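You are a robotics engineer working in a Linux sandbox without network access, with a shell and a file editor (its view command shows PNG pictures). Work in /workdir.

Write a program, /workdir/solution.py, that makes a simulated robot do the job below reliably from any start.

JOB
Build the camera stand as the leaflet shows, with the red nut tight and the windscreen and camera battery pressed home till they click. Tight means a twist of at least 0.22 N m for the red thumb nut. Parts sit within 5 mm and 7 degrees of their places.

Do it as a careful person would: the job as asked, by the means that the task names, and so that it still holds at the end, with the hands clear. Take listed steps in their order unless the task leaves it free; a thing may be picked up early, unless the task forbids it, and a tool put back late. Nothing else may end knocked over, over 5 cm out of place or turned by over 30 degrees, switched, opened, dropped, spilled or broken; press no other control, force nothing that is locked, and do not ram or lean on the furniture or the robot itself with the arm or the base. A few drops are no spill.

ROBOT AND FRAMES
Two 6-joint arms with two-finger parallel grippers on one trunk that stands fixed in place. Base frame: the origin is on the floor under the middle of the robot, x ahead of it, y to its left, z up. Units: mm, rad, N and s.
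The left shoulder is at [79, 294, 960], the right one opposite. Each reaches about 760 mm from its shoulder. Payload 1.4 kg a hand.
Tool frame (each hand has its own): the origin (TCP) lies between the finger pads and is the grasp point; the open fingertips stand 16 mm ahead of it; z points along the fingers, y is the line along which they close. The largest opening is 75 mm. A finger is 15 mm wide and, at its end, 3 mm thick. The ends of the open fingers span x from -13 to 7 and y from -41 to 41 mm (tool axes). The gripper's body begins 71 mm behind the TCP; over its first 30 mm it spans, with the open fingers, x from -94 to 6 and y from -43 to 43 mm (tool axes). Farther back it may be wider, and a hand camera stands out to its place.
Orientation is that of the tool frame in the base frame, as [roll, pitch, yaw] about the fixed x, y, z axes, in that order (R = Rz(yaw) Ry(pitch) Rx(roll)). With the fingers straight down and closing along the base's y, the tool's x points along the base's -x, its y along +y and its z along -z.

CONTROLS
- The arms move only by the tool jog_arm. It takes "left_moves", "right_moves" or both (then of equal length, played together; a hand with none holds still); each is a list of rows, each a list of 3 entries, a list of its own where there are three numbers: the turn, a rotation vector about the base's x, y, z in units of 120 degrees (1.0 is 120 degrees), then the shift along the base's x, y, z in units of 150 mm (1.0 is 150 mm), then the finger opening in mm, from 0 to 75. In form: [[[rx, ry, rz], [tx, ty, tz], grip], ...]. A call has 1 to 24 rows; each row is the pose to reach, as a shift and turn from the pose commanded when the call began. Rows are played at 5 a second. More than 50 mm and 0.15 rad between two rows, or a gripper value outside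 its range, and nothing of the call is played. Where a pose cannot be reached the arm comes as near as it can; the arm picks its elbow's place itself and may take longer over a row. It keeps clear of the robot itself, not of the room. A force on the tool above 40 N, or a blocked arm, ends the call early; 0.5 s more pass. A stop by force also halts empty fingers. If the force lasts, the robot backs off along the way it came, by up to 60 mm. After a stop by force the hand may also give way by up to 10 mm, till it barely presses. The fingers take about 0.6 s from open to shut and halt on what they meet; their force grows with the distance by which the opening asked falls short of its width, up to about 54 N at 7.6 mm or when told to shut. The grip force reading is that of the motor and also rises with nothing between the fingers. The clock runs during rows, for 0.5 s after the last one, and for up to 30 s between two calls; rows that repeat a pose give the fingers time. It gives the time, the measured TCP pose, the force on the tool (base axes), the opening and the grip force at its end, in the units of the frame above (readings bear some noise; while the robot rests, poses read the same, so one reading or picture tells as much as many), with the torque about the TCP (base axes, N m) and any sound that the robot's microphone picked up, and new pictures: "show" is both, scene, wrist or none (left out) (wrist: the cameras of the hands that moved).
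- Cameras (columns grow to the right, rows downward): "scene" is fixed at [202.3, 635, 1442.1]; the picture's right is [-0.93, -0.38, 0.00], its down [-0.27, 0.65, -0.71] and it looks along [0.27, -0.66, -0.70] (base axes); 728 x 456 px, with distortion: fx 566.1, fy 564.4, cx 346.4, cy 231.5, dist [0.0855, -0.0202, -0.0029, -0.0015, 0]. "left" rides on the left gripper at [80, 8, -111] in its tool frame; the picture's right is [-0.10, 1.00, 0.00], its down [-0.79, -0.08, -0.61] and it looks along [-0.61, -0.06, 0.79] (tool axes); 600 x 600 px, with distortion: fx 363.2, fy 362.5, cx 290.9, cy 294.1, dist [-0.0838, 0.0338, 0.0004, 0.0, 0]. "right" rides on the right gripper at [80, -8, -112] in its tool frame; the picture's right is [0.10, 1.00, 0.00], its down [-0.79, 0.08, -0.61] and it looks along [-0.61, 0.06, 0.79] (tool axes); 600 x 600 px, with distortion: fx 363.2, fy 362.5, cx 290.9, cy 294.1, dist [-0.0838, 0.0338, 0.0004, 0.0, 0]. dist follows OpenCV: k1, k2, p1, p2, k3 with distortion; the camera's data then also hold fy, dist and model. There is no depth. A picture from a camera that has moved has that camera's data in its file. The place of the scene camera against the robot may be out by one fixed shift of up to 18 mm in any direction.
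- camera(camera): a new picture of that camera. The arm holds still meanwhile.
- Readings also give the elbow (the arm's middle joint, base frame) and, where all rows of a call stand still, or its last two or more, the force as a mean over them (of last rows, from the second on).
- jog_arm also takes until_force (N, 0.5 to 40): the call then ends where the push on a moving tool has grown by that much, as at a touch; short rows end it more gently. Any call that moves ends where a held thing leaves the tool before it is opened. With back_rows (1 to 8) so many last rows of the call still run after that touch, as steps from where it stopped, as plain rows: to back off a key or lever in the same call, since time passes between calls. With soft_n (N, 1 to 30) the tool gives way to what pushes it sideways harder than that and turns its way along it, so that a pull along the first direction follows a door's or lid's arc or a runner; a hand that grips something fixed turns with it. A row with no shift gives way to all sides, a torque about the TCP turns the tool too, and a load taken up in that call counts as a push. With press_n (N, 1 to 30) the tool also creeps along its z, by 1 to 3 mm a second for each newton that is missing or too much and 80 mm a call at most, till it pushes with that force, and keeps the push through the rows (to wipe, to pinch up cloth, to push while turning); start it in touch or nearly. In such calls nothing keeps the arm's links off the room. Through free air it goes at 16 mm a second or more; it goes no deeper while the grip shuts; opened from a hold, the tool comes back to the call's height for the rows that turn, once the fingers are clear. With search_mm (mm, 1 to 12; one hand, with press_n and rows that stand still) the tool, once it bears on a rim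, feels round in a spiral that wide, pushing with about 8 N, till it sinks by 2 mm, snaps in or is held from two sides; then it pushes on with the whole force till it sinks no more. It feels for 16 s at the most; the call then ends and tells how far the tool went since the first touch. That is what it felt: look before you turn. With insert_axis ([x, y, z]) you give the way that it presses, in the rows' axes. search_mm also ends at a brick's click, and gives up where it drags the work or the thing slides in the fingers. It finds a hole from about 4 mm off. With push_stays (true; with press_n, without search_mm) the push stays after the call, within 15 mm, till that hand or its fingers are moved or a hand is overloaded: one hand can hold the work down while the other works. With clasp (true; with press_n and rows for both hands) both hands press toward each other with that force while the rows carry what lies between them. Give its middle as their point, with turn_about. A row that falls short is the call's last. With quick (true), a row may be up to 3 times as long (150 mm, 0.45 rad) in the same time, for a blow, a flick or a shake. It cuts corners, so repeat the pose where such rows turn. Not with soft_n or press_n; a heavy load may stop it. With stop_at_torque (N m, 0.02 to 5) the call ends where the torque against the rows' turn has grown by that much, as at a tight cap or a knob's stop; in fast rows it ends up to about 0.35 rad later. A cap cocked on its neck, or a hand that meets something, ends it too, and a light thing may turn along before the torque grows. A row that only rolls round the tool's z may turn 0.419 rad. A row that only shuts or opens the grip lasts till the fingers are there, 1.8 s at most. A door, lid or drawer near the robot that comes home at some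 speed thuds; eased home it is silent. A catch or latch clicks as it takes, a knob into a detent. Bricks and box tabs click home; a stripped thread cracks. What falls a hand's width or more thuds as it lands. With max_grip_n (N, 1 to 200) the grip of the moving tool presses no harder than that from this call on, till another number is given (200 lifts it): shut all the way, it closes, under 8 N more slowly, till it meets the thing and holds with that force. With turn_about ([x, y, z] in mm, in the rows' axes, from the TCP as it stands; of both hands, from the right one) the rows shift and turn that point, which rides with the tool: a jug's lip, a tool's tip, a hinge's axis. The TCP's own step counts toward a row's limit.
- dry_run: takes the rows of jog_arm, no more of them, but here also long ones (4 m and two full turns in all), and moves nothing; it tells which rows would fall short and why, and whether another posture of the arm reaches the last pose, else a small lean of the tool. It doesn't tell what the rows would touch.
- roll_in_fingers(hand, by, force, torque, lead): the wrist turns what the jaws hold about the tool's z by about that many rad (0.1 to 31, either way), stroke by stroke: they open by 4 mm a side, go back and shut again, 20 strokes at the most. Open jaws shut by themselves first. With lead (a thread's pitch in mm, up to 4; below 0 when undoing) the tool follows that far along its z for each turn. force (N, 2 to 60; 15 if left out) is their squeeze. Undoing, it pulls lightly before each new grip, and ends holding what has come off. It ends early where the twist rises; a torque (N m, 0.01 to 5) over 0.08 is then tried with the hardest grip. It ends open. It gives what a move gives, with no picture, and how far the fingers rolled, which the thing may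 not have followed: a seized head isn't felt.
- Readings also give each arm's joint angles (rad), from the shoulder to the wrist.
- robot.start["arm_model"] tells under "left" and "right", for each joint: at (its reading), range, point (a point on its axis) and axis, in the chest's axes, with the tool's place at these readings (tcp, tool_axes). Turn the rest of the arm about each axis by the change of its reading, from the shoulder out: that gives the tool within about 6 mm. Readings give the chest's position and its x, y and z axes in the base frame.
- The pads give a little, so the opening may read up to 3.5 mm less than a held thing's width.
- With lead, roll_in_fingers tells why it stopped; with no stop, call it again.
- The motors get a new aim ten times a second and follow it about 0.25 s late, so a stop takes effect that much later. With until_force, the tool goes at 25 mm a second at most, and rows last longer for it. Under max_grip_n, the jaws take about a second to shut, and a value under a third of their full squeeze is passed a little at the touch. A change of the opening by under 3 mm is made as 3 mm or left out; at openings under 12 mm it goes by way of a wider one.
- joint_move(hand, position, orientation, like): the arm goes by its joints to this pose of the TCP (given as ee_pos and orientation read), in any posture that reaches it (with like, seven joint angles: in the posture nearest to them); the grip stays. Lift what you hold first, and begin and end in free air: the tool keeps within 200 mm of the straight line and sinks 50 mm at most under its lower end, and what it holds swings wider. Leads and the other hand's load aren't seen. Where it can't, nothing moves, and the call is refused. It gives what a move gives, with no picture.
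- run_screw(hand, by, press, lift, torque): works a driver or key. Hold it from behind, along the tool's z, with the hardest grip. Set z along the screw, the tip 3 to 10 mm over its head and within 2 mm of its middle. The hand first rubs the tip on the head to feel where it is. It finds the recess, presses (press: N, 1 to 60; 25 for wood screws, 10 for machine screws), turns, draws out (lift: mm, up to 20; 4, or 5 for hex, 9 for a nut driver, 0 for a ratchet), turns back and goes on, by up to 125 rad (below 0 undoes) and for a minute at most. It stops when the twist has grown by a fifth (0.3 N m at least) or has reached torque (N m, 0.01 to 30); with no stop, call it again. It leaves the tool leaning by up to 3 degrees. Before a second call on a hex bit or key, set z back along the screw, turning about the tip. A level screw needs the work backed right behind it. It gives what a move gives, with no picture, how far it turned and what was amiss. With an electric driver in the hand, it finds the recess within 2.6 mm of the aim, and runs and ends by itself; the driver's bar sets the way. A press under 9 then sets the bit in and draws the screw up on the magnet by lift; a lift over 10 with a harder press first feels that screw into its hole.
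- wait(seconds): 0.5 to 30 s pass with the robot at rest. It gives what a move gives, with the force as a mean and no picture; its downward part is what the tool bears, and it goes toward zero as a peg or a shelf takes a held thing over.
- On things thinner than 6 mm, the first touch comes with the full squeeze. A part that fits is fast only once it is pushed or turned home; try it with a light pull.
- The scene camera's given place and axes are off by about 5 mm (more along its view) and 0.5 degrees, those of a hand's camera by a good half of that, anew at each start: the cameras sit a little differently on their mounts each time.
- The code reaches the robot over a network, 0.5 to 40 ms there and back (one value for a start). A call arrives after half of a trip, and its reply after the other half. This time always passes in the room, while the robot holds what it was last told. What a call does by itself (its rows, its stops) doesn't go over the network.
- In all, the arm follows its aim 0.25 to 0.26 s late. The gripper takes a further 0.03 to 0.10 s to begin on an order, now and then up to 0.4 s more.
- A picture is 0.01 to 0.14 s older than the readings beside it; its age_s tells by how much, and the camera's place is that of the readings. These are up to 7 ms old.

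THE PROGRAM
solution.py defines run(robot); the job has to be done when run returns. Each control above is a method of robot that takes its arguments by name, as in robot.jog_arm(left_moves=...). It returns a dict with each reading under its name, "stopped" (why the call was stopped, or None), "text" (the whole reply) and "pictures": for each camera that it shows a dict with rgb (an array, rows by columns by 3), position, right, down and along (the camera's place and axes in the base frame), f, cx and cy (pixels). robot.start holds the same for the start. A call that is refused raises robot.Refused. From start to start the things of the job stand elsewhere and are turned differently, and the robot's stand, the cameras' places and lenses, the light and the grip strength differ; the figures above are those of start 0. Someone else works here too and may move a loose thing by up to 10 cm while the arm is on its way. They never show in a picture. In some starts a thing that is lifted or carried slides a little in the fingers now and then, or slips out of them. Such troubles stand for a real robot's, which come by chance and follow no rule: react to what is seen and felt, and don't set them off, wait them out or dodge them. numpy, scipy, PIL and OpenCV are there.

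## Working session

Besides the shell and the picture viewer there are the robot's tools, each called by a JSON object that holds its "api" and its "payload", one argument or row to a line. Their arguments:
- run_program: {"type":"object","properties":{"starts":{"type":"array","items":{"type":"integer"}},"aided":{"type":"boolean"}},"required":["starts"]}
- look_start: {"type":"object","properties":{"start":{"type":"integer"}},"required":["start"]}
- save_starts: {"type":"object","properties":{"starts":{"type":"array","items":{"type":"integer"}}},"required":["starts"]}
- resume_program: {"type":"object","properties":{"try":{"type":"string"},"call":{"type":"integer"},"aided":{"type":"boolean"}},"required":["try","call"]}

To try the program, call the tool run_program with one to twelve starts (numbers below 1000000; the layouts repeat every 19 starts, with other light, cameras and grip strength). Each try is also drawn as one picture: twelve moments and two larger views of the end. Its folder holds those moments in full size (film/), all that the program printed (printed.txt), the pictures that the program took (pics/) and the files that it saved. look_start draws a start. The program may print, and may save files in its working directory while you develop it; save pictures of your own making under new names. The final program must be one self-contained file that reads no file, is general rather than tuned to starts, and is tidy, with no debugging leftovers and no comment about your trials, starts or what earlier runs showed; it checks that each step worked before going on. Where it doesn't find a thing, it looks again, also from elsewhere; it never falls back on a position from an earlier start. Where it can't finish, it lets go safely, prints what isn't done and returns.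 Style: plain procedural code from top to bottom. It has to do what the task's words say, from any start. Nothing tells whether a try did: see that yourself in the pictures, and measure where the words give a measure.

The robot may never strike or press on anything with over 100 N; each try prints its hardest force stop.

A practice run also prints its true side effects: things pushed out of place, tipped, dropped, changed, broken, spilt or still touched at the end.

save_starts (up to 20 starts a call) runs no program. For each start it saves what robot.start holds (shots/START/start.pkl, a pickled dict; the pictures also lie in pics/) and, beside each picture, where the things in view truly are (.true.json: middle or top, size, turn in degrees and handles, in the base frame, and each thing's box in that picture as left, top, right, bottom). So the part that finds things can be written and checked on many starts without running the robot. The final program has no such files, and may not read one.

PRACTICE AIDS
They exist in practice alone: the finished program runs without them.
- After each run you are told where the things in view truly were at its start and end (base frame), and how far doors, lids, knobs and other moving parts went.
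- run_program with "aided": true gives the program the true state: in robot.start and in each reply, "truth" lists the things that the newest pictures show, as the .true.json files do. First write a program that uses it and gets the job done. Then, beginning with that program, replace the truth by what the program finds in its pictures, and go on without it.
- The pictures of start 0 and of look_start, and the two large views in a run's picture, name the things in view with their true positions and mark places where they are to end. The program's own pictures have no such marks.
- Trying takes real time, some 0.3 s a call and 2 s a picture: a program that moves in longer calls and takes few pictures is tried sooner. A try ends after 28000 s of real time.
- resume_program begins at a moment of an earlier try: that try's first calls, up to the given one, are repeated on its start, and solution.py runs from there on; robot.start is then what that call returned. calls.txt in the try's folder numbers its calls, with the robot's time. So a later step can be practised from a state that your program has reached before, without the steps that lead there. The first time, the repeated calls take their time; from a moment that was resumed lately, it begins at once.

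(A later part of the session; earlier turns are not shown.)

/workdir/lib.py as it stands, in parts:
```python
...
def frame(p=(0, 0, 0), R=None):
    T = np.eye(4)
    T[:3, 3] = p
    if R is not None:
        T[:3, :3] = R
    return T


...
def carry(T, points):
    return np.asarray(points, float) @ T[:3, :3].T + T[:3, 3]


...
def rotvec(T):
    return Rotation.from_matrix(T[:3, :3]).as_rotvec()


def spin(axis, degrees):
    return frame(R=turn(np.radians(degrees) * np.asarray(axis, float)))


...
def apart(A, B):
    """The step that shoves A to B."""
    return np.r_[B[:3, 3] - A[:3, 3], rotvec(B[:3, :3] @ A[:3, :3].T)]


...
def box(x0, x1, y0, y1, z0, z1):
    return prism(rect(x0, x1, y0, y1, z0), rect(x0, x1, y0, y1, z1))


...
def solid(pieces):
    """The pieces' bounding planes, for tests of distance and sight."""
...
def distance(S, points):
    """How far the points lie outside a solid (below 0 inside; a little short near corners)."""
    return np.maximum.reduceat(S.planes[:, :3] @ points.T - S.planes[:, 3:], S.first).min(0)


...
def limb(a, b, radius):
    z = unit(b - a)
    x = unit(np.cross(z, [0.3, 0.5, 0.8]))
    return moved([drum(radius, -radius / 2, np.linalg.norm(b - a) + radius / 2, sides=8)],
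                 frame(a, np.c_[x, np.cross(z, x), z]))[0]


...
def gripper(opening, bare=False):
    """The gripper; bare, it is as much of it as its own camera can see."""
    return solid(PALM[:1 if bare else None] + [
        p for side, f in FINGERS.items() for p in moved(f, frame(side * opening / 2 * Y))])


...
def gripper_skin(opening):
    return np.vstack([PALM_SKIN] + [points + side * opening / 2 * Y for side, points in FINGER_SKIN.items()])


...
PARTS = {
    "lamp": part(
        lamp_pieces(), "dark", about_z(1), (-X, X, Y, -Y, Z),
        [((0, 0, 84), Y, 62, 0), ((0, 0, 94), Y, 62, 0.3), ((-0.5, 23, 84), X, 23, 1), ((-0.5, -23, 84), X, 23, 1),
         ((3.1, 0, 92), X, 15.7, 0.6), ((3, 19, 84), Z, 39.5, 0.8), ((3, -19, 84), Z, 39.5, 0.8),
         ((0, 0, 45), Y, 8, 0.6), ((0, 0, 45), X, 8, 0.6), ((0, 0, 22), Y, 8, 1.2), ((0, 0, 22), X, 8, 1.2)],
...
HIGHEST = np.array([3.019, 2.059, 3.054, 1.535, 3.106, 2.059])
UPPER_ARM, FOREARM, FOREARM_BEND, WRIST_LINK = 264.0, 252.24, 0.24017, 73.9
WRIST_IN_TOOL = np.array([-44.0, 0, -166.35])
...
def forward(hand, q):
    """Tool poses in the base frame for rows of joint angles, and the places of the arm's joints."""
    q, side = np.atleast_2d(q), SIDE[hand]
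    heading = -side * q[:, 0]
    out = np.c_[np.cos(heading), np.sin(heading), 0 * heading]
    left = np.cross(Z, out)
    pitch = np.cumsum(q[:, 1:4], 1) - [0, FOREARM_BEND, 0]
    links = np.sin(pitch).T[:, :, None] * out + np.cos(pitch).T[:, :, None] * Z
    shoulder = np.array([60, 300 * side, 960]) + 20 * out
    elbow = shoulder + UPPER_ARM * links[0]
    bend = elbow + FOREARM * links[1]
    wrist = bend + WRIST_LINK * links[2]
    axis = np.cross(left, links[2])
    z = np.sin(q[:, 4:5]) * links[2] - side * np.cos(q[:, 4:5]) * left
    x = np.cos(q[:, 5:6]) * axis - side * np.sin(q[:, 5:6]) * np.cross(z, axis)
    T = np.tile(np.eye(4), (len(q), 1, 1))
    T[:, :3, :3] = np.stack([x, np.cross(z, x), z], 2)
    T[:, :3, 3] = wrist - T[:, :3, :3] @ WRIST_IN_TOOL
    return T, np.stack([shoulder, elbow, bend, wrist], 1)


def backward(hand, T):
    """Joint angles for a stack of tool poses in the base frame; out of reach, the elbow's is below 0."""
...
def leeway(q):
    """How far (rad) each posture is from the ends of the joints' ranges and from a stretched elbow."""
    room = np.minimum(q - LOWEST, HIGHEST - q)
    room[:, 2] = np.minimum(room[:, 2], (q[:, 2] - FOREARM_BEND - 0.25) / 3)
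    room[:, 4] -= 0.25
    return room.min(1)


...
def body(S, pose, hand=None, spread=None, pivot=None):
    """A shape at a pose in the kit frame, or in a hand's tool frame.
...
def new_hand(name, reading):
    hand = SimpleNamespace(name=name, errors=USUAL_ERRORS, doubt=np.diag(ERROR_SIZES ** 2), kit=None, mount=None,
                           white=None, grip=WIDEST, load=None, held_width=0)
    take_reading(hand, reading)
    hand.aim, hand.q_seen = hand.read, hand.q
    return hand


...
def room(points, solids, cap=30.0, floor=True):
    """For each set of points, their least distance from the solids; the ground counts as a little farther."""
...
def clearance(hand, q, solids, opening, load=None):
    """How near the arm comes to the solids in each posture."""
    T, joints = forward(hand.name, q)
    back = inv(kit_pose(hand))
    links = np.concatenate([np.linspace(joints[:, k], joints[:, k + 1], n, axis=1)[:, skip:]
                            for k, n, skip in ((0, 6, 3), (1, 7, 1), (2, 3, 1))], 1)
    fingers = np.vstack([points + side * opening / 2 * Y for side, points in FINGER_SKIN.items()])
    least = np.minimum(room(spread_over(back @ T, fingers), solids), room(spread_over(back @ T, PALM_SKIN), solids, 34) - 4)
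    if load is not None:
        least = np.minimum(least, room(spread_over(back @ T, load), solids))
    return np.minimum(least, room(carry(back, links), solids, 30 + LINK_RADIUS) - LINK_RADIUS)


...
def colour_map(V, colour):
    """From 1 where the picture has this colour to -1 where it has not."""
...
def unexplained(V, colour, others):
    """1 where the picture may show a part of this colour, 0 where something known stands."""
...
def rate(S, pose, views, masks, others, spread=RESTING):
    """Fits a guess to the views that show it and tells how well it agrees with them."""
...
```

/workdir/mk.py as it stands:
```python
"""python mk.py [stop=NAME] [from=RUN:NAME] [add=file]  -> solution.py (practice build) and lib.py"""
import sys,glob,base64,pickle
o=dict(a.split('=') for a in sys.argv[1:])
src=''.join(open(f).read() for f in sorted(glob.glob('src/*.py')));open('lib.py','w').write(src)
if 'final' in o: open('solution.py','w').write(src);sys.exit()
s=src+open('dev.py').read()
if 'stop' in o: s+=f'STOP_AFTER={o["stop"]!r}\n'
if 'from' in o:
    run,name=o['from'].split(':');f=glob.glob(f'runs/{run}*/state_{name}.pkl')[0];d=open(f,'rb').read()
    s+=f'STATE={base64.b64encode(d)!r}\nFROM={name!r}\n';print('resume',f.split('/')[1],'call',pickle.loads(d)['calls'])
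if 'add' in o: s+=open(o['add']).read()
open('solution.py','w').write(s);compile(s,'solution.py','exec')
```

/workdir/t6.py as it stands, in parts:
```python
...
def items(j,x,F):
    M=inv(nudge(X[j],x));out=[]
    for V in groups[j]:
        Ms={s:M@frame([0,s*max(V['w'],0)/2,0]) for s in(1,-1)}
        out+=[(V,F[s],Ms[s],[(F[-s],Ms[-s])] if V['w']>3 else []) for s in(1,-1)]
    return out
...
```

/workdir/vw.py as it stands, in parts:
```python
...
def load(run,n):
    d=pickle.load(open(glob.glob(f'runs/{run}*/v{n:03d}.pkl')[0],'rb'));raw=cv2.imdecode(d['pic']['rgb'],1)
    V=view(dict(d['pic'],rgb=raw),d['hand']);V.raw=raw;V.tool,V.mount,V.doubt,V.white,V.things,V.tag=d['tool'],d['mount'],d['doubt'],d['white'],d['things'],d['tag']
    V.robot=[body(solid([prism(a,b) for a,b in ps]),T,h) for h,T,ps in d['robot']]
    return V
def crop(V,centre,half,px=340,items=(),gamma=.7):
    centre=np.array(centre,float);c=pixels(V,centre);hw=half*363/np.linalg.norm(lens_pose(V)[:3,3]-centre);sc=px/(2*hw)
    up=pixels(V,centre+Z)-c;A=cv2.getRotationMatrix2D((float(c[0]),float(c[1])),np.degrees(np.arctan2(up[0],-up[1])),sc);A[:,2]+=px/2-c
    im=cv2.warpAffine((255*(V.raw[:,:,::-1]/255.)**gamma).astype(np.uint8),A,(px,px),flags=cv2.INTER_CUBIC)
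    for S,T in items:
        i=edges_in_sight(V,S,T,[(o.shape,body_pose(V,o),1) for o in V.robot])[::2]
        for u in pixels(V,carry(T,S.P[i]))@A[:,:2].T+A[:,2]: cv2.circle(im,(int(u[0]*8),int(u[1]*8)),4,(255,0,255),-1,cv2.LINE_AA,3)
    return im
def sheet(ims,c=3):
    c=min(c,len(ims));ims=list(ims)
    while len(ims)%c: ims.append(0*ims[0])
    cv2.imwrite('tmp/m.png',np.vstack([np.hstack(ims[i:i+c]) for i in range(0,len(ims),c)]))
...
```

View /workdir/tmp/m.png

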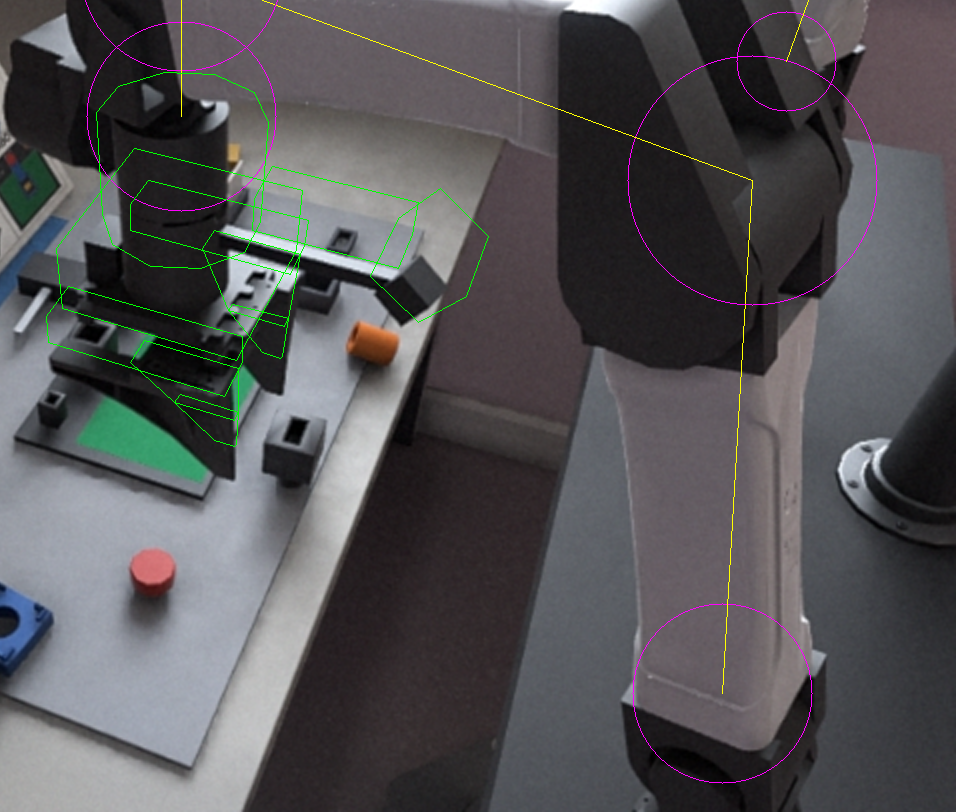

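```bash
cd /workdir; sed -n '/STATE windscreen /,/TROUBLE/p' runs/026_start2/log.txt | cut -c1-210 | head -34; cat om.py
```

```text
[112 204s] STATE windscreen 112
[115 212s]   look_at v041 left [-133.2   20.9   14.9] kit 0.82
[115 212s] make_sure windscreen [574, 570, 403] calls 3 changed False
[115 212s] take windscreen left w30.0 slant0 p[-134.3   15.3   22.4] tilt15 az-89 grasp [-7.4  0.  24. ] [ 1.   0.  -0.3]
[118 222s] o042 l kit0.95 (-0.5 0.9 -0.1|0.2 0.1 0.1) windscreen 0.91/189 (0.0 0.1 -0.5|-0.1 0.0 -0.0)
[123 229s] o043 l kit0.99 (-1.0 -0.6 0.0|0.0 0.1 -0.2) windscreen 0.62/167 (1.5 0.1 -1.1|-0.1 -3.3 -0.7)
[123 229s] put_in windscreen p[ 55.5 -69.   94.2] tilt74 az-45
[128 241s] o045 l kit0.78 (-0.2 0.4 0.0|-0.2 0.1 0.1) r kit0.88 (1.3 -1.6 0.8|-0.1 -0.1 -0.3) windscreen 0.77/270 (-0.1 0.0 0.1|-0.1 -0.2 -0.1) microphone 0.93/207 (0.1 0.0 -0.2|-0.0 0.1 -0.0)
[128 241s] misfit 28 (0.6 -2.0 -14.2|-1.9 -1.9 0.0) F [-0.3  0.2  2.2]
[130 246s] home_in 2 (0.2 0.5 -0.2|-0.4 0.0 -0.2)
[132 246s] o047 l kit0.77 (0.4 0.9 0.3|0.0 -0.0 0.1) r kit0.90 (0.3 -0.7 0.2|-0.1 -0.0 -0.1) windscreen 0.76/268 (-0.0 -0.0 0.0|-0.0 0.0 0.5) microphone 0.96/193 (0.0 -0.0 0.0|-0.0 0.0 -0.0)
[132 246s] misfit 28 (-0.7 0.6 -0.2|0.9 2.3 0.0) F [0.  0.1 2.3]
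[134 252s] home_in 2 (0.3 0.6 -0.3|0.2 0.1 0.3)
[136 252s] o049 l kit0.80 (-0.0 0.4 0.2|-0.0 -0.0 0.0) r kit0.89 (0.2 -0.5 0.1|-0.0 0.0 -0.1) windscreen 0.74/268 (-0.1 -0.0 0.0|0.0 0.0 0.1) microphone 0.99/192 (0.0 0.0 0.1|-0.0 0.0 -0.0)
[136 252s] misfit 28 (0.5 0.5 -0.4|0.1 -0.0 0.0) F [-0.2 -0.1  3.1]
[138 255s]   lean 2 tip [ 66.5 -79.5  94.5] F [-3.9  1.7  5.4]
[139 257s] shake 2 slack (-6.3 4.3 -13.5|1.5 3.6 0.5) F [ 2.1 -0.7  0.6]
[140 262s]   lean 2 tip [ 63.8 -76.7  93.3] F [-0.8 -0.3  2.5]
[141 263s] shake 3.5 slack (-5.0 2.6 -13.2|1.4 3.1 0.2) F [ 1.1 -0.6  3.9]
[142 268s]   lean 2 tip [ 64.2 -76.8  92.8] F [ 1.9 -0.7  2.9]
[144 271s] sink 8 reached 22.7 (1.2 -0.5 23.7|-0.8 -1.3 0.6) F [-3.2  0.6  2.1]
[147 272s] o051 l kit0.86 (-0.3 0.4 -0.9|0.0 0.1 0.0) r kit0.91 (-0.0 -0.3 0.0|-0.0 0.1 -0.1) windscreen 0.83/270 (-0.1 -0.1 0.1|-0.2 -0.0 -0.0) microphone 0.93/217 (-0.0 -0.1 -0.1|-0.1 0.0 -0.1)
[147 272s] misfit 28 (2.0 -0.7 -8.5|-1.7 -3.0 -0.0) F [ 0.1 -0.3 -2.7]
[150 280s] home_in 3 (0.2 -0.2 0.2|-0.2 -0.0 0.0)
[152 280s] o053 l kit0.80 (0.3 0.3 0.7|-0.0 -0.1 0.1) r kit0.88 (-0.1 -0.0 -0.1|-0.0 0.0 -0.0) windscreen 0.66/266 (0.0 0.0 0.0|-0.0 -0.1 0.4) microphone 0.97/193 (0.0 -0.0 0.1|-0.0 0.0 -0.1)
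[152 280s] misfit 28 (-0.6 -0.5 -0.0|0.7 2.4 -0.0) F [-2.9  1.8  2.2]
[153 283s] home_in 1 (-0.0 0.2 0.4|-0.0 0.2 0.0)
[155 283s] o055 l kit0.80 (0.2 0.8 0.2|0.0 -0.0 0.1) r kit0.88 (-0.1 0.0 -0.0|-0.0 0.0 -0.0) windscreen 0.67/264 (0.4 0.0 0.1|-0.1 -1.4 0.8) microphone 0.99/192 (0.0 -0.0 0.1|0.0 0.0 -0.1)
[155 283s] misfit 28 (0.0 0.1 0.1|-0.7 -0.4 -0.0) F [-2.4  0.8  2.5]
[157 287s]   lean 2 tip [ 66.  -77.8  95.2] F [-1.8  0.9  5.2]
[158 288s] shake 2 slack (-6.1 2.8 -12.5|1.5 3.7 0.4) F [ 0.5 -0.8 -0.1]
[159 294s]   lean 2 tip [ 64.5 -77.3  95.5] F [ 0.2 -0.3  1. ]
[160 295s] shake 3.5 slack (-5.9 2.8 -12.6|1.1 2.8 0.2) F [-1.1  0.2  0.7]
[161 300s]   lean 2 tip [ 64.5 -77.7  95.2] F [-1.3  0.3  0.9]
import sys,glob,cv2,numpy as np
run=glob.glob(f'runs/{sys.argv[1]}*')[0];ims=[]
for n in sys.argv[2:]:
    im=cv2.imread(f'{run}/o{int(n):03d}.jpg');cv2.putText(im,n,(3,14),0,0.5,(0,255,255),1);ims+=np.hsplit(im,im.shape[1]//im.shape[0])
c=min(4,len(ims))
while len(ims)%c: ims.append(0*ims[0])
cv2.imwrite('tmp/m.png',np.vstack([np.hstack(ims[i:i+c]) for i in range(0,len(ims),c)]))
```

```bash
cd /workdir; python om.py 026_start2 42 43 49 55; cat vw.py; grep -h "make_sure windscreen" runs/026*/log.txt | head -12; python - <<'E'
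from vw import *
ims=[]
for n in (41,42,43):
    V,d=load('026_start2',n);T=d['things']['windscreen'][2];ims.append(crop(V,[],carry(T,PARTS['windscreen'].middle),40,260))
V,d=load('026_start2',49);T=d['things']['windscreen'][2];ims.append(crop(V,[],carry(T,PARTS['windscreen'].middle),40,260))
cv2.imwrite('tmp/m.png',np.vstack([cv2.imread('tmp/m.png'),np.hstack(ims)]))
E
```

```text
from lib import *
import pickle,glob,sys
np.set_printoptions(precision=2,suppress=True,linewidth=200)
def load(run,n):
    d=pickle.load(open(glob.glob(f'runs/{run}*/v{n:03d}.pkl')[0],'rb'));raw=cv2.imdecode(d['pic']['rgb'],1)
    V=view(dict(d['pic'],rgb=raw),d['hand']);V.raw=raw;V.tool,V.mount,V.doubt,V.white,V.things,V.tag=d['tool'],d['mount'],d['doubt'],d['white'],d['things'],d['tag']
    V.robot=[body(solid([prism(a,b) for a,b in ps]),T,h) for h,T,ps in d['robot']]
    return V
def crop(V,centre,half,px=340,items=(),gamma=.7):
    centre=np.array(centre,float);c=pixels(V,centre);hw=half*363/np.linalg.norm(lens_pose(V)[:3,3]-centre);sc=px/(2*hw)
    up=pixels(V,centre+Z)-c;A=cv2.getRotationMatrix2D((float(c[0]),float(c[1])),np.degrees(np.arctan2(up[0],-up[1])),sc);A[:,2]+=px/2-c
    im=cv2.warpAffine((255*(V.raw[:,:,::-1]/255.)**gamma).astype(np.uint8),A,(px,px),flags=cv2.INTER_CUBIC)
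    for S,T in items:
        i=edges_in_sight(V,S,T,[(o.shape,body_pose(V,o),1) for o in V.robot])[::2]
        for u in pixels(V,carry(T,S.P[i]))@A[:,:2].T+A[:,2]: cv2.circle(im,(int(u[0]*8),int(u[1]*8)),4,(255,0,255),-1,cv2.LINE_AA,3)
    return im
def sheet(ims,c=3):
    c=min(c,len(ims));ims=list(ims)
    while len(ims)%c: ims.append(0*ims[0])
    cv2.imwrite('tmp/m.png',np.vstack([np.hstack(ims[i:i+c]) for i in range(0,len(ims),c)]))
if __name__=='__main__':
    sheet([cv2.resize(load(sys.argv[1],int(n)).raw[::-1,::-1,::-1],(400,400),interpolation=cv2.INTER_AREA) for n in sys.argv[2:]])
[126 228s] make_sure windscreen [561, 532] calls 3 changed False
[111 204s] make_sure windscreen [522, 472] calls 0 changed False
[128 255s] make_sure windscreen [] calls 0 changed False
[115 212s] make_sure windscreen [574, 570, 403] calls 3 changed False
[246 450s] make_sure windscreen [] calls 0 changed False
[386 704s] make_sure windscreen [] calls 0 changed False
[532 967s] make_sure windscreen [] calls 0 changed False
[679 1235s] make_sure windscreen [] calls 0 changed False
[813 1482s] make_sure windscreen [] calls 0 changed FalseTraceback (most recent call last):
  File "<stdin>", line 4, in <module>
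TypeError: cannot unpack non-iterable types.SimpleNamespace object
```

View /workdir/tmp/m.png

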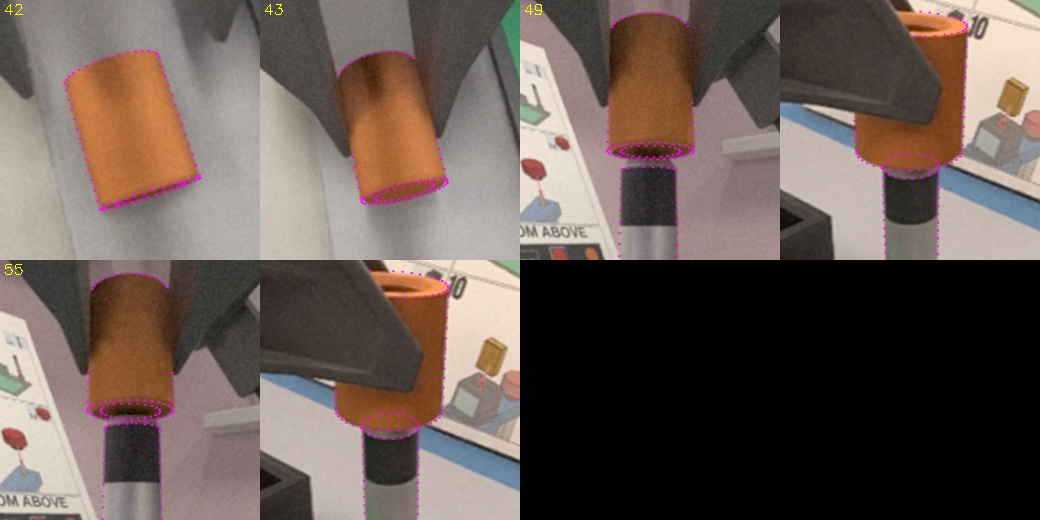

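```bash
cd /workdir; grep -h -B1 "make_sure windscreen \[5" runs/026*/log.txt | grep look_at; python - <<'E'
from vw import *
ims=[];S=PARTS['windscreen']
for r,n in (('026_start2',41),('026_start0',41),('026_start0',42),('026_start0',43)):
    V=load(r,n);T=V.things['windscreen'][2];print(V.tag)
    if V.tag=='look_at': ims+=[crop(V,carry(T,S.middle),35,240),crop(V,carry(T,S.middle),35,240,[(S,T)])]
sheet(ims,4)
E
```

```text
[126 228s]   look_at v043 right [-171.  -111.1   12. ] kit 0.89
[115 212s]   look_at v041 left [-133.2   20.9   14.9] kit 0.82
look_at
['microphone']
['microphone']
look_at
```

View /workdir/tmp/m.png

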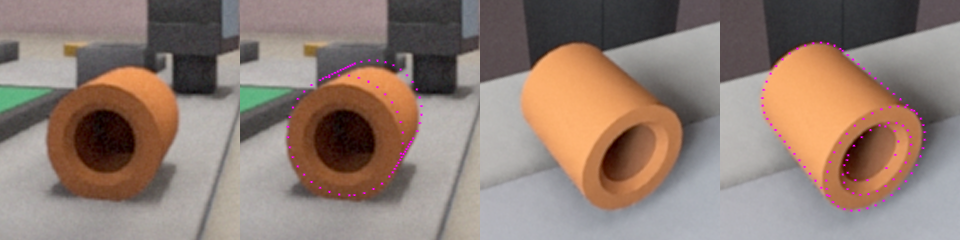

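```bash
cd /workdir; python - <<'E'
from vw import *
ims=[];S=PARTS['windscreen']
st=pickle.load(open('runs/026_start2/state_windscreen.pkl','rb'))
V=load('026_start2',41);others=[body(PARTS[n],t[2]) for n,t in V.things.items() if n!='windscreen'];mask=unexplained(V,'orange',others)
for sc,T in st['things']['windscreen']['rivals']:
    b=rate(S,T,[V],[mask],others);print(round(sc),T[:3,2],carry(T,S.middle),carry(b.pose,S.middle),b.met,b.seen,b.match,b.score);ims.append(crop(V,carry(T,S.middle),30,240,[(S,b.pose)]))
ims.append(cv2.cvtColor(crop(SimpleNamespace(**{**vars(V),'raw':np.uint8(np.dstack([127+127*colour_map(V,'orange')*mask]*3))}),carry(T,S.middle),30,240),cv2.COLOR_BGR2RGB))
sheet(ims,4)
E
```

```text
574 [-0.02  1.   -0.01] [-134.18   10.26   14.99] [-133.64   10.51   15.02] 131 137 -0.23689888979009452 71.36147478203617
570 [ 0.03 -1.   -0.04] [-134.22   10.55   15.59] [-134.18   11.34   15.97] 106 218 -0.1852319721548538 22.87352191078127
403 [-0.23  0.31  0.92] [-134.62    9.77   18.91] [-134.5     9.14   22.47] 54 126 -0.26865664991354027 -3.0133362195178997
```

View /workdir/tmp/m.png

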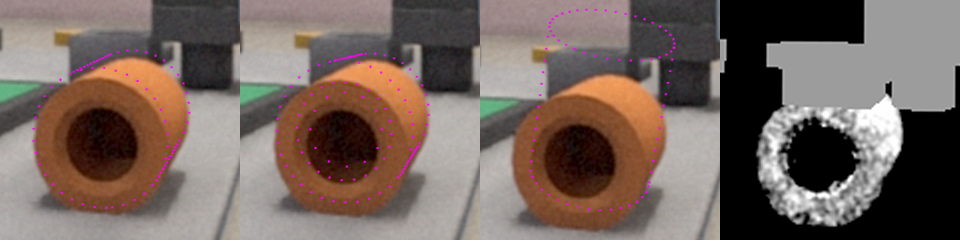

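```bash
cd /workdir; cat > x3.py <<'E'
def run(robot):
    h = new_hand("left", robot.start); rng = np.random.default_rng(1); out = []
    while len(out) < 500:
        T = frame(rng.uniform((150, -330, 745), (340, 420, 950))) @ spin(Z, rng.uniform(-180, 180)) @ spin(Y, 180 - rng.uniform(0, 80)) @ spin(Z, rng.uniform(-180, 180))
        q = backward("left", T)
        if leeway(q)[0] < 0.08: continue
        s = apart(h.read, T)
        try: r = robot.dry_run(left_moves=[[(s[3:] / np.radians(120)).tolist(), (s[:3] / 150).tolist(), 75]])["text"]
        except robot.Refused as e: r = "REFUSED " + str(e)
        out.append((T, q[0], r))
    pickle.dump(out, open("dry.pkl", "wb"))
E
python mk.py add=x3.py
```

```text
(no output)
```

{"api": "run_program", "payload": {
  "starts": [12]
}}

```text
start 12: the program ran to its end; ended at 12 s after 500 calls; force stops 0; side effects: none; picture: runs/027_start12/film.png
truly, at the start (base frame, mm): silver post middle [503.0, 225.0, 839.0], turned -90.0 degrees; blue camera arm middle [398.0, 335.0, 755.0], turned 9.0 degrees; black camera middle [246.0, -10.0, 774.0], turned -141.0 degrees; small lamp middle [508.0, -55.0, 776.0], turned -30.0 degrees; white diffuser middle [428.0, -205.0, 770.0], turned -90.0 degrees; silver microphone middle [518.0, -220.0, 789.0], turned -90.0 degrees; red thumb nut middle [279.0, 202.0, 756.0], turned 75.0 degrees; yellow camera battery middle [263.0, -133.0, 751.0], turned -70.0 degrees; orange windscreen middle [226.0, -71.0, 757.0], turned -137.0 degrees; stand plate middle [398.0, 50.0, 767.0], turned -90.0 degrees; grey kit board middle [408.0, 50.0, 755.0], turned -90.0 degrees; stand leaflet middle [698.0, 11.0, 873.0], turned -88.0 degrees
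truly, at the end (base frame, mm): silver post middle [503.0, 225.0, 839.0], turned -90.0 degrees; blue camera arm middle [398.0, 335.0, 755.0], turned 9.0 degrees; black camera middle [246.0, -10.0, 774.0], turned -141.0 degrees; small lamp middle [508.0, -55.0, 776.0], turned -30.0 degrees; white diffuser middle [428.0, -205.0, 770.0], turned -90.0 degrees; silver microphone middle [518.0, -220.0, 789.0], turned -90.0 degrees; red thumb nut middle [279.0, 202.0, 756.0], turned 75.0 degrees; yellow camera battery middle [263.0, -133.0, 751.0], turned -70.0 degrees; orange windscreen middle [226.0, -71.0, 757.0], turned -137.0 degrees; stand plate middle [398.0, 50.0, 767.0], turned -90.0 degrees; grey kit board middle [408.0, 50.0, 755.0], turned -90.0 degrees; stand leaflet middle [698.0, 11.0, 873.0], turned -88.0 degrees
```

```bash
cd /workdir; python - <<'E'
import pickle,re,collections,glob
d=pickle.load(open(glob.glob('runs/027*/dry.pkl')[0],'rb'))
c=collections.Counter(re.sub(r'-?[\d.]+','#',t)[:260] for _,_,t in d)
for k,v in c.most_common(8): print(v,repr(k))
E
```

```text
240 'every row is in reach'
63 "left hand would fall short: row # (row #: the arm would meet the robot's body; short by # mm and # rad; no clear posture reaches the last pose from here)"
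63 'left hand would fall short: row # (row #: the arm would meet the other arm; short by # mm and # rad; no clear posture reaches the last pose from here; it does with the tool turned by [#, #, #] rad about the base axes)'
49 'left hand would fall short: row # (row #: the arm would meet the other arm; short by # mm and # rad; no clear posture reaches the last pose from here)'
42 "left hand would fall short: row # (row #: the arm would meet the robot's body; short by # mm and # rad; no clear posture reaches the last pose from here; it does with the tool turned by [#, #, #] rad about the base axes)"
27 'left hand would fall short: row # (row #: the arm would meet the other arm; short by # mm and # rad; another posture of the arm reaches the last pose)'
8 'left hand would fall short: row # (row #: joint # at its end (# is at the shoulder); short by # mm and # rad; another posture of the arm reaches the last pose)'
4 'left hand would fall short: row # (row #: joint # at its end (# is at the shoulder); short by # mm and # rad; no clear posture reaches the last pose from here)'
```

```bash
cd /workdir; python - <<'E'
f='src/c_arm.py';s=open(f).read()
s=s.replace("return T, np.stack([shoulder, elbow, bend, wrist], 1)","return T, np.stack([shoulder, elbow, bend, wrist, wrist - WRIST_MOTOR * axis], 1)")
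s=s.replace("UPPER_ARM, FOREARM, FOREARM_BEND, WRIST_LINK = 264.0, 252.24, 0.24017, 73.9","UPPER_ARM, FOREARM, FOREARM_BEND, WRIST_LINK, WRIST_MOTOR = 264.0, 252.24, 0.24017, 73.9, 44.0")
open(f,'w').write(s)
f='src/f_motion.py';s=open(f).read()
s=s.replace("((0, 6, 3), (1, 7, 1), (2, 3, 1))","((0, 6, 3), (1, 7, 1), (2, 3, 1), (3, 2, 1))")
open(f,'w').write(s)
E
python mk.py; cat > d1.py <<'E'
from lib import *
import pickle,glob
np.set_printoptions(precision=0,suppress=True,linewidth=200)
d=pickle.load(open(glob.glob('runs/027*/dry.pkl')[0],'rb'))
free=[(T,q) for T,q,t in d if 'every row' in t or 'another posture' in t];bod=[(T,q) for T,q,t in d if 'body' in t and 'no clear' in t];oth=[(T,q) for T,q,t in d if 'other arm' in t and 'no clear' in t]
def pts(T,q):
    J=forward('left',q)[1][0]
    return carry(T,gripper_skin(75)),np.vstack([np.linspace(J[k],J[k+1],8) for k in range(4)])[3:]
def rows(L):
    out=[]
    for T,q in L:
        g,l=pts(T,q);i=g[:,0].argmin();j=l[5:,0].argmin()+5;out.append([*g[i],*l[j]])
    return np.array(out)
F,B=rows(free),rows(bod)
print('free lowest gripper x');print(F[np.argsort(F[:,0])[:14]][:,:3].T)
print('blocked highest gripper x');print(B[np.argsort(-B[:,0])[:16]].T)
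st=pickle.load(open('shots/12/start.pkl','rb'));r=new_hand('right',st);T,J=forward('right',r.q)
sol=[(gripper(75),T[0]),(solid([limb(a,b,42) for a,b in zip(J[0],J[0,1:])]),np.eye(4))]
def gp(L): 
    return np.array([min(room(pts(T,q)[0][None]+0.,sol,150,False)[0],room(pts(T,q)[1][None],sol,200,False)[0]-48) for T,q in L])
print('other arm: free',np.sort(gp(free))[:15],'blocked',np.sort(gp(oth))[::-1][:15])
E
python d1.py
```

```text
free lowest gripper x
[[   3.   15.   23.   27.   31.   41.   43.   44.   45.   53.   58.   58.   65.   65.]
 [  89.  -99.  149.  104.  457.   13. -109.  390.  113. -214.   96.    3.   20.  132.]
 [ 974.  967.  910.  972.  926.  881.  959.  963.  900. 1006. 1068.  964. 1012. 1022.]]
blocked highest gripper x
[[ 158.  158.  156.  153.  150.  147.  146.  145.  143.  142.  139.  138.  137.  137.  137.  135.]
 [ 293.  -69.  122.  323.  327.  256. -129.  200.  126.  128.  381.  266.   24.  138.  209.  258.]
 [ 855.  833.  816.  840.  859.  827.  855.  785.  919.  880.  804.  880.  761.  794.  842.  924.]
 [ 171.  142.  163.  200.  208.  220.  117.  218.   91.  139.  308.  125.  195.  134.  166.   50.]
 [ 282.   84.  194.  216.  425.  323.  153.  275.  259.  278.  287.  299.  129.  192.  188.  297.]
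 [1207. 1119. 1191. 1182. 1159. 1183. 1185. 1184. 1222. 1217.  808. 1220. 1135. 1199. 1187. 1222.]]
other arm: free [-20 -17 -16 -15 -13 -13 -13 -12 -11 -10 -10  -8  -8  -8  -8] blocked [85 60 57 54 54 47 45 43 42 39 37 34 33 32 31]
```

```bash
cd /workdir; cat >> d1.py <<'E'
free=[(T,q) for T,q,t in d if 'every row' in t]
PF,PB=[pts(*a) for a in free],[pts(*a) for a in bod];res=[]
for a in range(60,200,10):
  for b in range(760,1000,20):
    S=solid([box(-300,a,-600,600,300,b)])
    f=np.array([min(distance(S,g).min(),distance(S,l[8:]).min()-40) for g,l in PF]);k=np.array([min(distance(S,g).min(),distance(S,l[8:]).min()-40) for g,l in PB])
    res.append(((f<0).sum()+(k>0).sum(),a,b,(f<0).sum(),(k>0).sum()))
print(sorted(res)[:8].__repr__().replace('np.int64',''))
im=np.full((420,1000,3),255,np.uint8)
for P,c in ((PF,(0,160,0)),):
    for g,l in P:
        for p in g[g[:,0]<200]:
            cv2.circle(im,(int(p[0]*1.6),int((1100-p[2])*1.1)),1,c,-1)
            if p[2]<920: cv2.circle(im,(int(650+p[1]*.7),int(p[0]*2)),1,c,-1)
for g,l in PB:
    low=g[g[:,2]<935];p=low[low[:,0].argmin()] if len(low) else g[0];cv2.circle(im,(int(p[0]*1.6),int((1100-p[2])*1.1)),3,(0,0,255),-1);cv2.circle(im,(int(650+p[1]*.7),int(p[0]*2)),3,(0,0,255),-1)
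cv2.imwrite('tmp/m.png',im)
print('other arm free',np.sort(gp(free))[:15])
E
python d1.py | tail -2
```

```text
[((11), 160, 860, (6), (5)), ((13), 150, 860, (2), (11)), ((21), 170, 860, (17), (4)), ((22), 160, 840, (2), (20)), ((23), 150, 880, (14), (9)), ((24), 140, 860, (0), (24)), ((25), 170, 840, (7), (18)), ((27), 160, 880, (23), (4))]
other arm free [-16 -13  -8  -8  -6  -3  -2   0   3   5   7   7   8  11  12]
```

View /workdir/tmp/m.png

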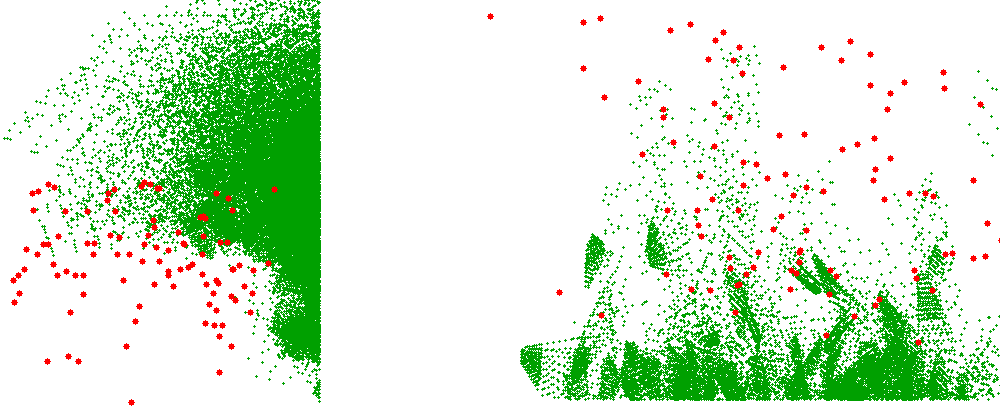

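```bash
cd /workdir; sed -n '/put_in battery/,$p' runs/026_start0/log.txt | grep -v home_in | cut -c1-200 | tail -52 | grep -v "^\[4[12]"; sed -n '/put_in microphone/,/DONE/p' runs/026_start0/log.txt | grep "lean\|misfit"| cut -c1-100
```

```text
[430 932s]   lean 6 tip [-19.9  -4.9 200.2] F [-1.2  0.6  5.3]
[431 934s]   lean 8 tip [-20.6  -4.4 198.6] F [ 0.4 -1.2  7.2]
[432 935s]   lean 10 tip [-21.6  -4.1 197.2] F [ 0.9 -1.8 10.3]
[433 937s]   lean 12 tip [-22.8  -3.  196. ] F [ 1.4 -2.  11.5]
[434 939s]   lean 14 tip [-23.7  -2.6 195. ] F [ 2.1 -2.7 12.4]
[435 940s]   lean 16 tip [-24.4  -3.  194. ] F [-0.7  0.9 12.7]
[436 942s]   lean 18 tip [-25.4  -2.5 193.4] F [ 0.3 -0.  13.4]
[437 944s]   lean 18 tip [-27.3  -1.3 190.6] F [ 1.8 -1.8 16.8]
[438 945s]   lean 20 tip [-27.3  -1.3 190.6] F [ 1.6 -1.5 16.8]
[439 947s]   lean 22 tip [-27.3  -0.3 190. ] F [ 1.1 -0.7 15.5]
[441 953s] sink 17 reached -9.0 (-0.4 0.4 1.8|0.9 1.0 0.9) F [-2.2  1.1  4.6]
[443 953s] o128 l kit0.98 (0.0 -0.5 1.0|-0.1 -0.2 0.0) r kit0.91 (0.4 -0.3 0.0|0.0 0.0 -0.0) battery 0.96/55 (-0.4 -0.1 0.5|0.2 0.1 0.1) camera 0.90/379 (-0.1 0.4 -0.0|0.2 0.1 0.2)
[443 953s] misfit 0 (-1.2 0.2 -2.6|-0.9 2.3 -0.2) F [-2.2  1.1  4.6]
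[443 953s] let_go F [-2.2  1.1  4.6] slack (-4.6 1.3 -10.3|1.2 2.4 -0.8)
[447 956s] o130 l kit0.83 (-0.4 0.3 -0.7|0.2 0.2 -0.1) r kit0.92 (0.1 -0.2 -0.1|0.0 0.0 -0.0) battery 1.00/117 (-0.2 -0.2 -0.1|-0.3 0.4 -0.2)
[447 956s] press_home battery
[450 964s] o131 r kit0.86 (0.4 -0.6 1.1|0.1 -0.1 0.0) battery 0.94/87 (-0.7 -1.0 0.8|-0.3 0.1 -0.3)
[452 969s]   lean 2 tip [-23.3  -6.1 239.7] F [6.8 4.3 3.3]
[453 970s]   lean 5 tip [-24.2  -7.3 235.9] F [-5.4 -3.  -2.5]
[454 973s]   lean 8 tip [-25.7  -6.  233.9] F [ 3.9  2.5 10.1]
[455 975s]   lean 11 tip [-26.1  -6.5 232.2] F [-4.2 -2.9  8.9]
[456 976s]   lean 14 tip [-26.   -7.2 231. ] F [-5.7 -3.2 13.3]
[457 978s]   lean 17 tip [-26.7  -6.8 229.6] F [-5.1 -3.1 17.6]
[458 980s]   lean 20 tip [-27.6  -8.  227.4] F [-4.2 -2.5 21. ]
[459 982s]   lean 23 tip [-28.6  -8.8 222.8] F [-3.  -1.3 24.2]
[460 984s]    > jog_arm right {} F [-5.9, -3.1, 23.7] T [-0.01, -0.09, 0.02] w 0.0 36.2 | ['heard: snap']
[463 989s] o132 r kit0.87 (-0.9 0.2 0.1|0.0 0.1 0.1) battery 0.94/71 (-0.2 -0.4 -0.0|-0.6 0.3 -0.1)
[463 989s] TROUBLE mount:2247 mount:2109 Trouble('the battery does not sit in its place')
[463 989s] STATE battery3 463
[467 994s] hunt battery
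[469 997s]   look_at v133 right [-21.6  -2.4 213.9] kit 0.87
[469 997s]   adopt battery [-23.   -3.  215.4] up [ 0. -0.  1.] 0.95 0.00 78 [56]
[472 1005s]   look_at v134 left [-24.    0.8 217.6] kit 0.88
[472 1005s]   adopt battery [-20.6  -2.3 213.3] up [ 0.  -0.1  1. ] 0.94 0.00 147 [95]
[472 1005s] DONE battery offset 1.2 mm 5.1 deg
[473 1009s] STATE end 473
[473 1009s] END real 606 s
[101 191s] misfit 31.4 (-0.5 -0.1 -14.1|-3.2 1.3 0.0) F [-1.  -0.5  1.8]
[106 198s] misfit 31.4 (-0.1 -0.1 -0.9|-0.9 -0.0 -0.0) F [ 0.6 -0.7  1.6]
[108 203s]   lean 2 tip [ 64.8 -70.7  29.2] F [-7.3 -5.2 11.3]
[109 204s]   lean 2 tip [ 64.7 -73.7  26.5] F [-1.4  0.2  1.5]
[110 206s]   lean 2 tip [ 64.8 -74.7  24.4] F [0.4 0.5 2.1]
[111 207s]   lean 2 tip [ 64.9 -74.8  22. ] F [-0.2  1.5  2.2]
[112 208s]   lean 2 tip [ 64.9 -74.9  19.2] F [1.  1.8 3. ]
[113 209s]   lean 2 tip [ 64.7 -74.4  16.4] F [1.4 0.8 3. ]
[114 211s]   lean 2 tip [ 64.6 -74.5  13.9] F [1.4 1.  2.5]
[115 212s]   lean 2 tip [ 64.9 -75.   11.4] F [0.4 1.3 2.8]
[119 214s] misfit 0 (0.3 1.6 -0.7|2.3 -1.9 0.0) F [-2.5 -0.7  1.6]
```

```bash
cd /workdir; python - <<'E'
from vw import *
ims=[];S=PARTS['battery']
for r,n in (('026_start0',130),('026_start0',133),('026_start0',134)):
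    V=load(r,n);T=pickle.load(open('runs/026_start0/state_end.pkl','rb'))['things'];c=carry(T['battery']['pose'],(0,0,20))
    ims+=[crop(V,c,32,330,[(PARTS[k],V.things[k][2] if k in V.things else T[k]['pose']) for k in ('battery','camera')])]
sheet(ims,3)
print({k:(rotvec(v['pose'])*57.3,v['pose'][:3,2]) for k,v in T.items() if k in('post','arm','camera','battery')})
E
```

```text
{'post': (array([ 0.26, -0.83, -1.6 ]), array([-0.01, -0.  ,  1.  ])), 'arm': (array([-0.41, -0.25, -1.23]), array([-0.  ,  0.01,  1.  ])), 'camera': (array([-0.28, -1.5 ,  2.73]), array([-0.03,  0.  ,  1.  ])), 'battery': (array([-4.6 , -2.45,  0.15]), array([-0.04,  0.08,  1.  ]))}
```

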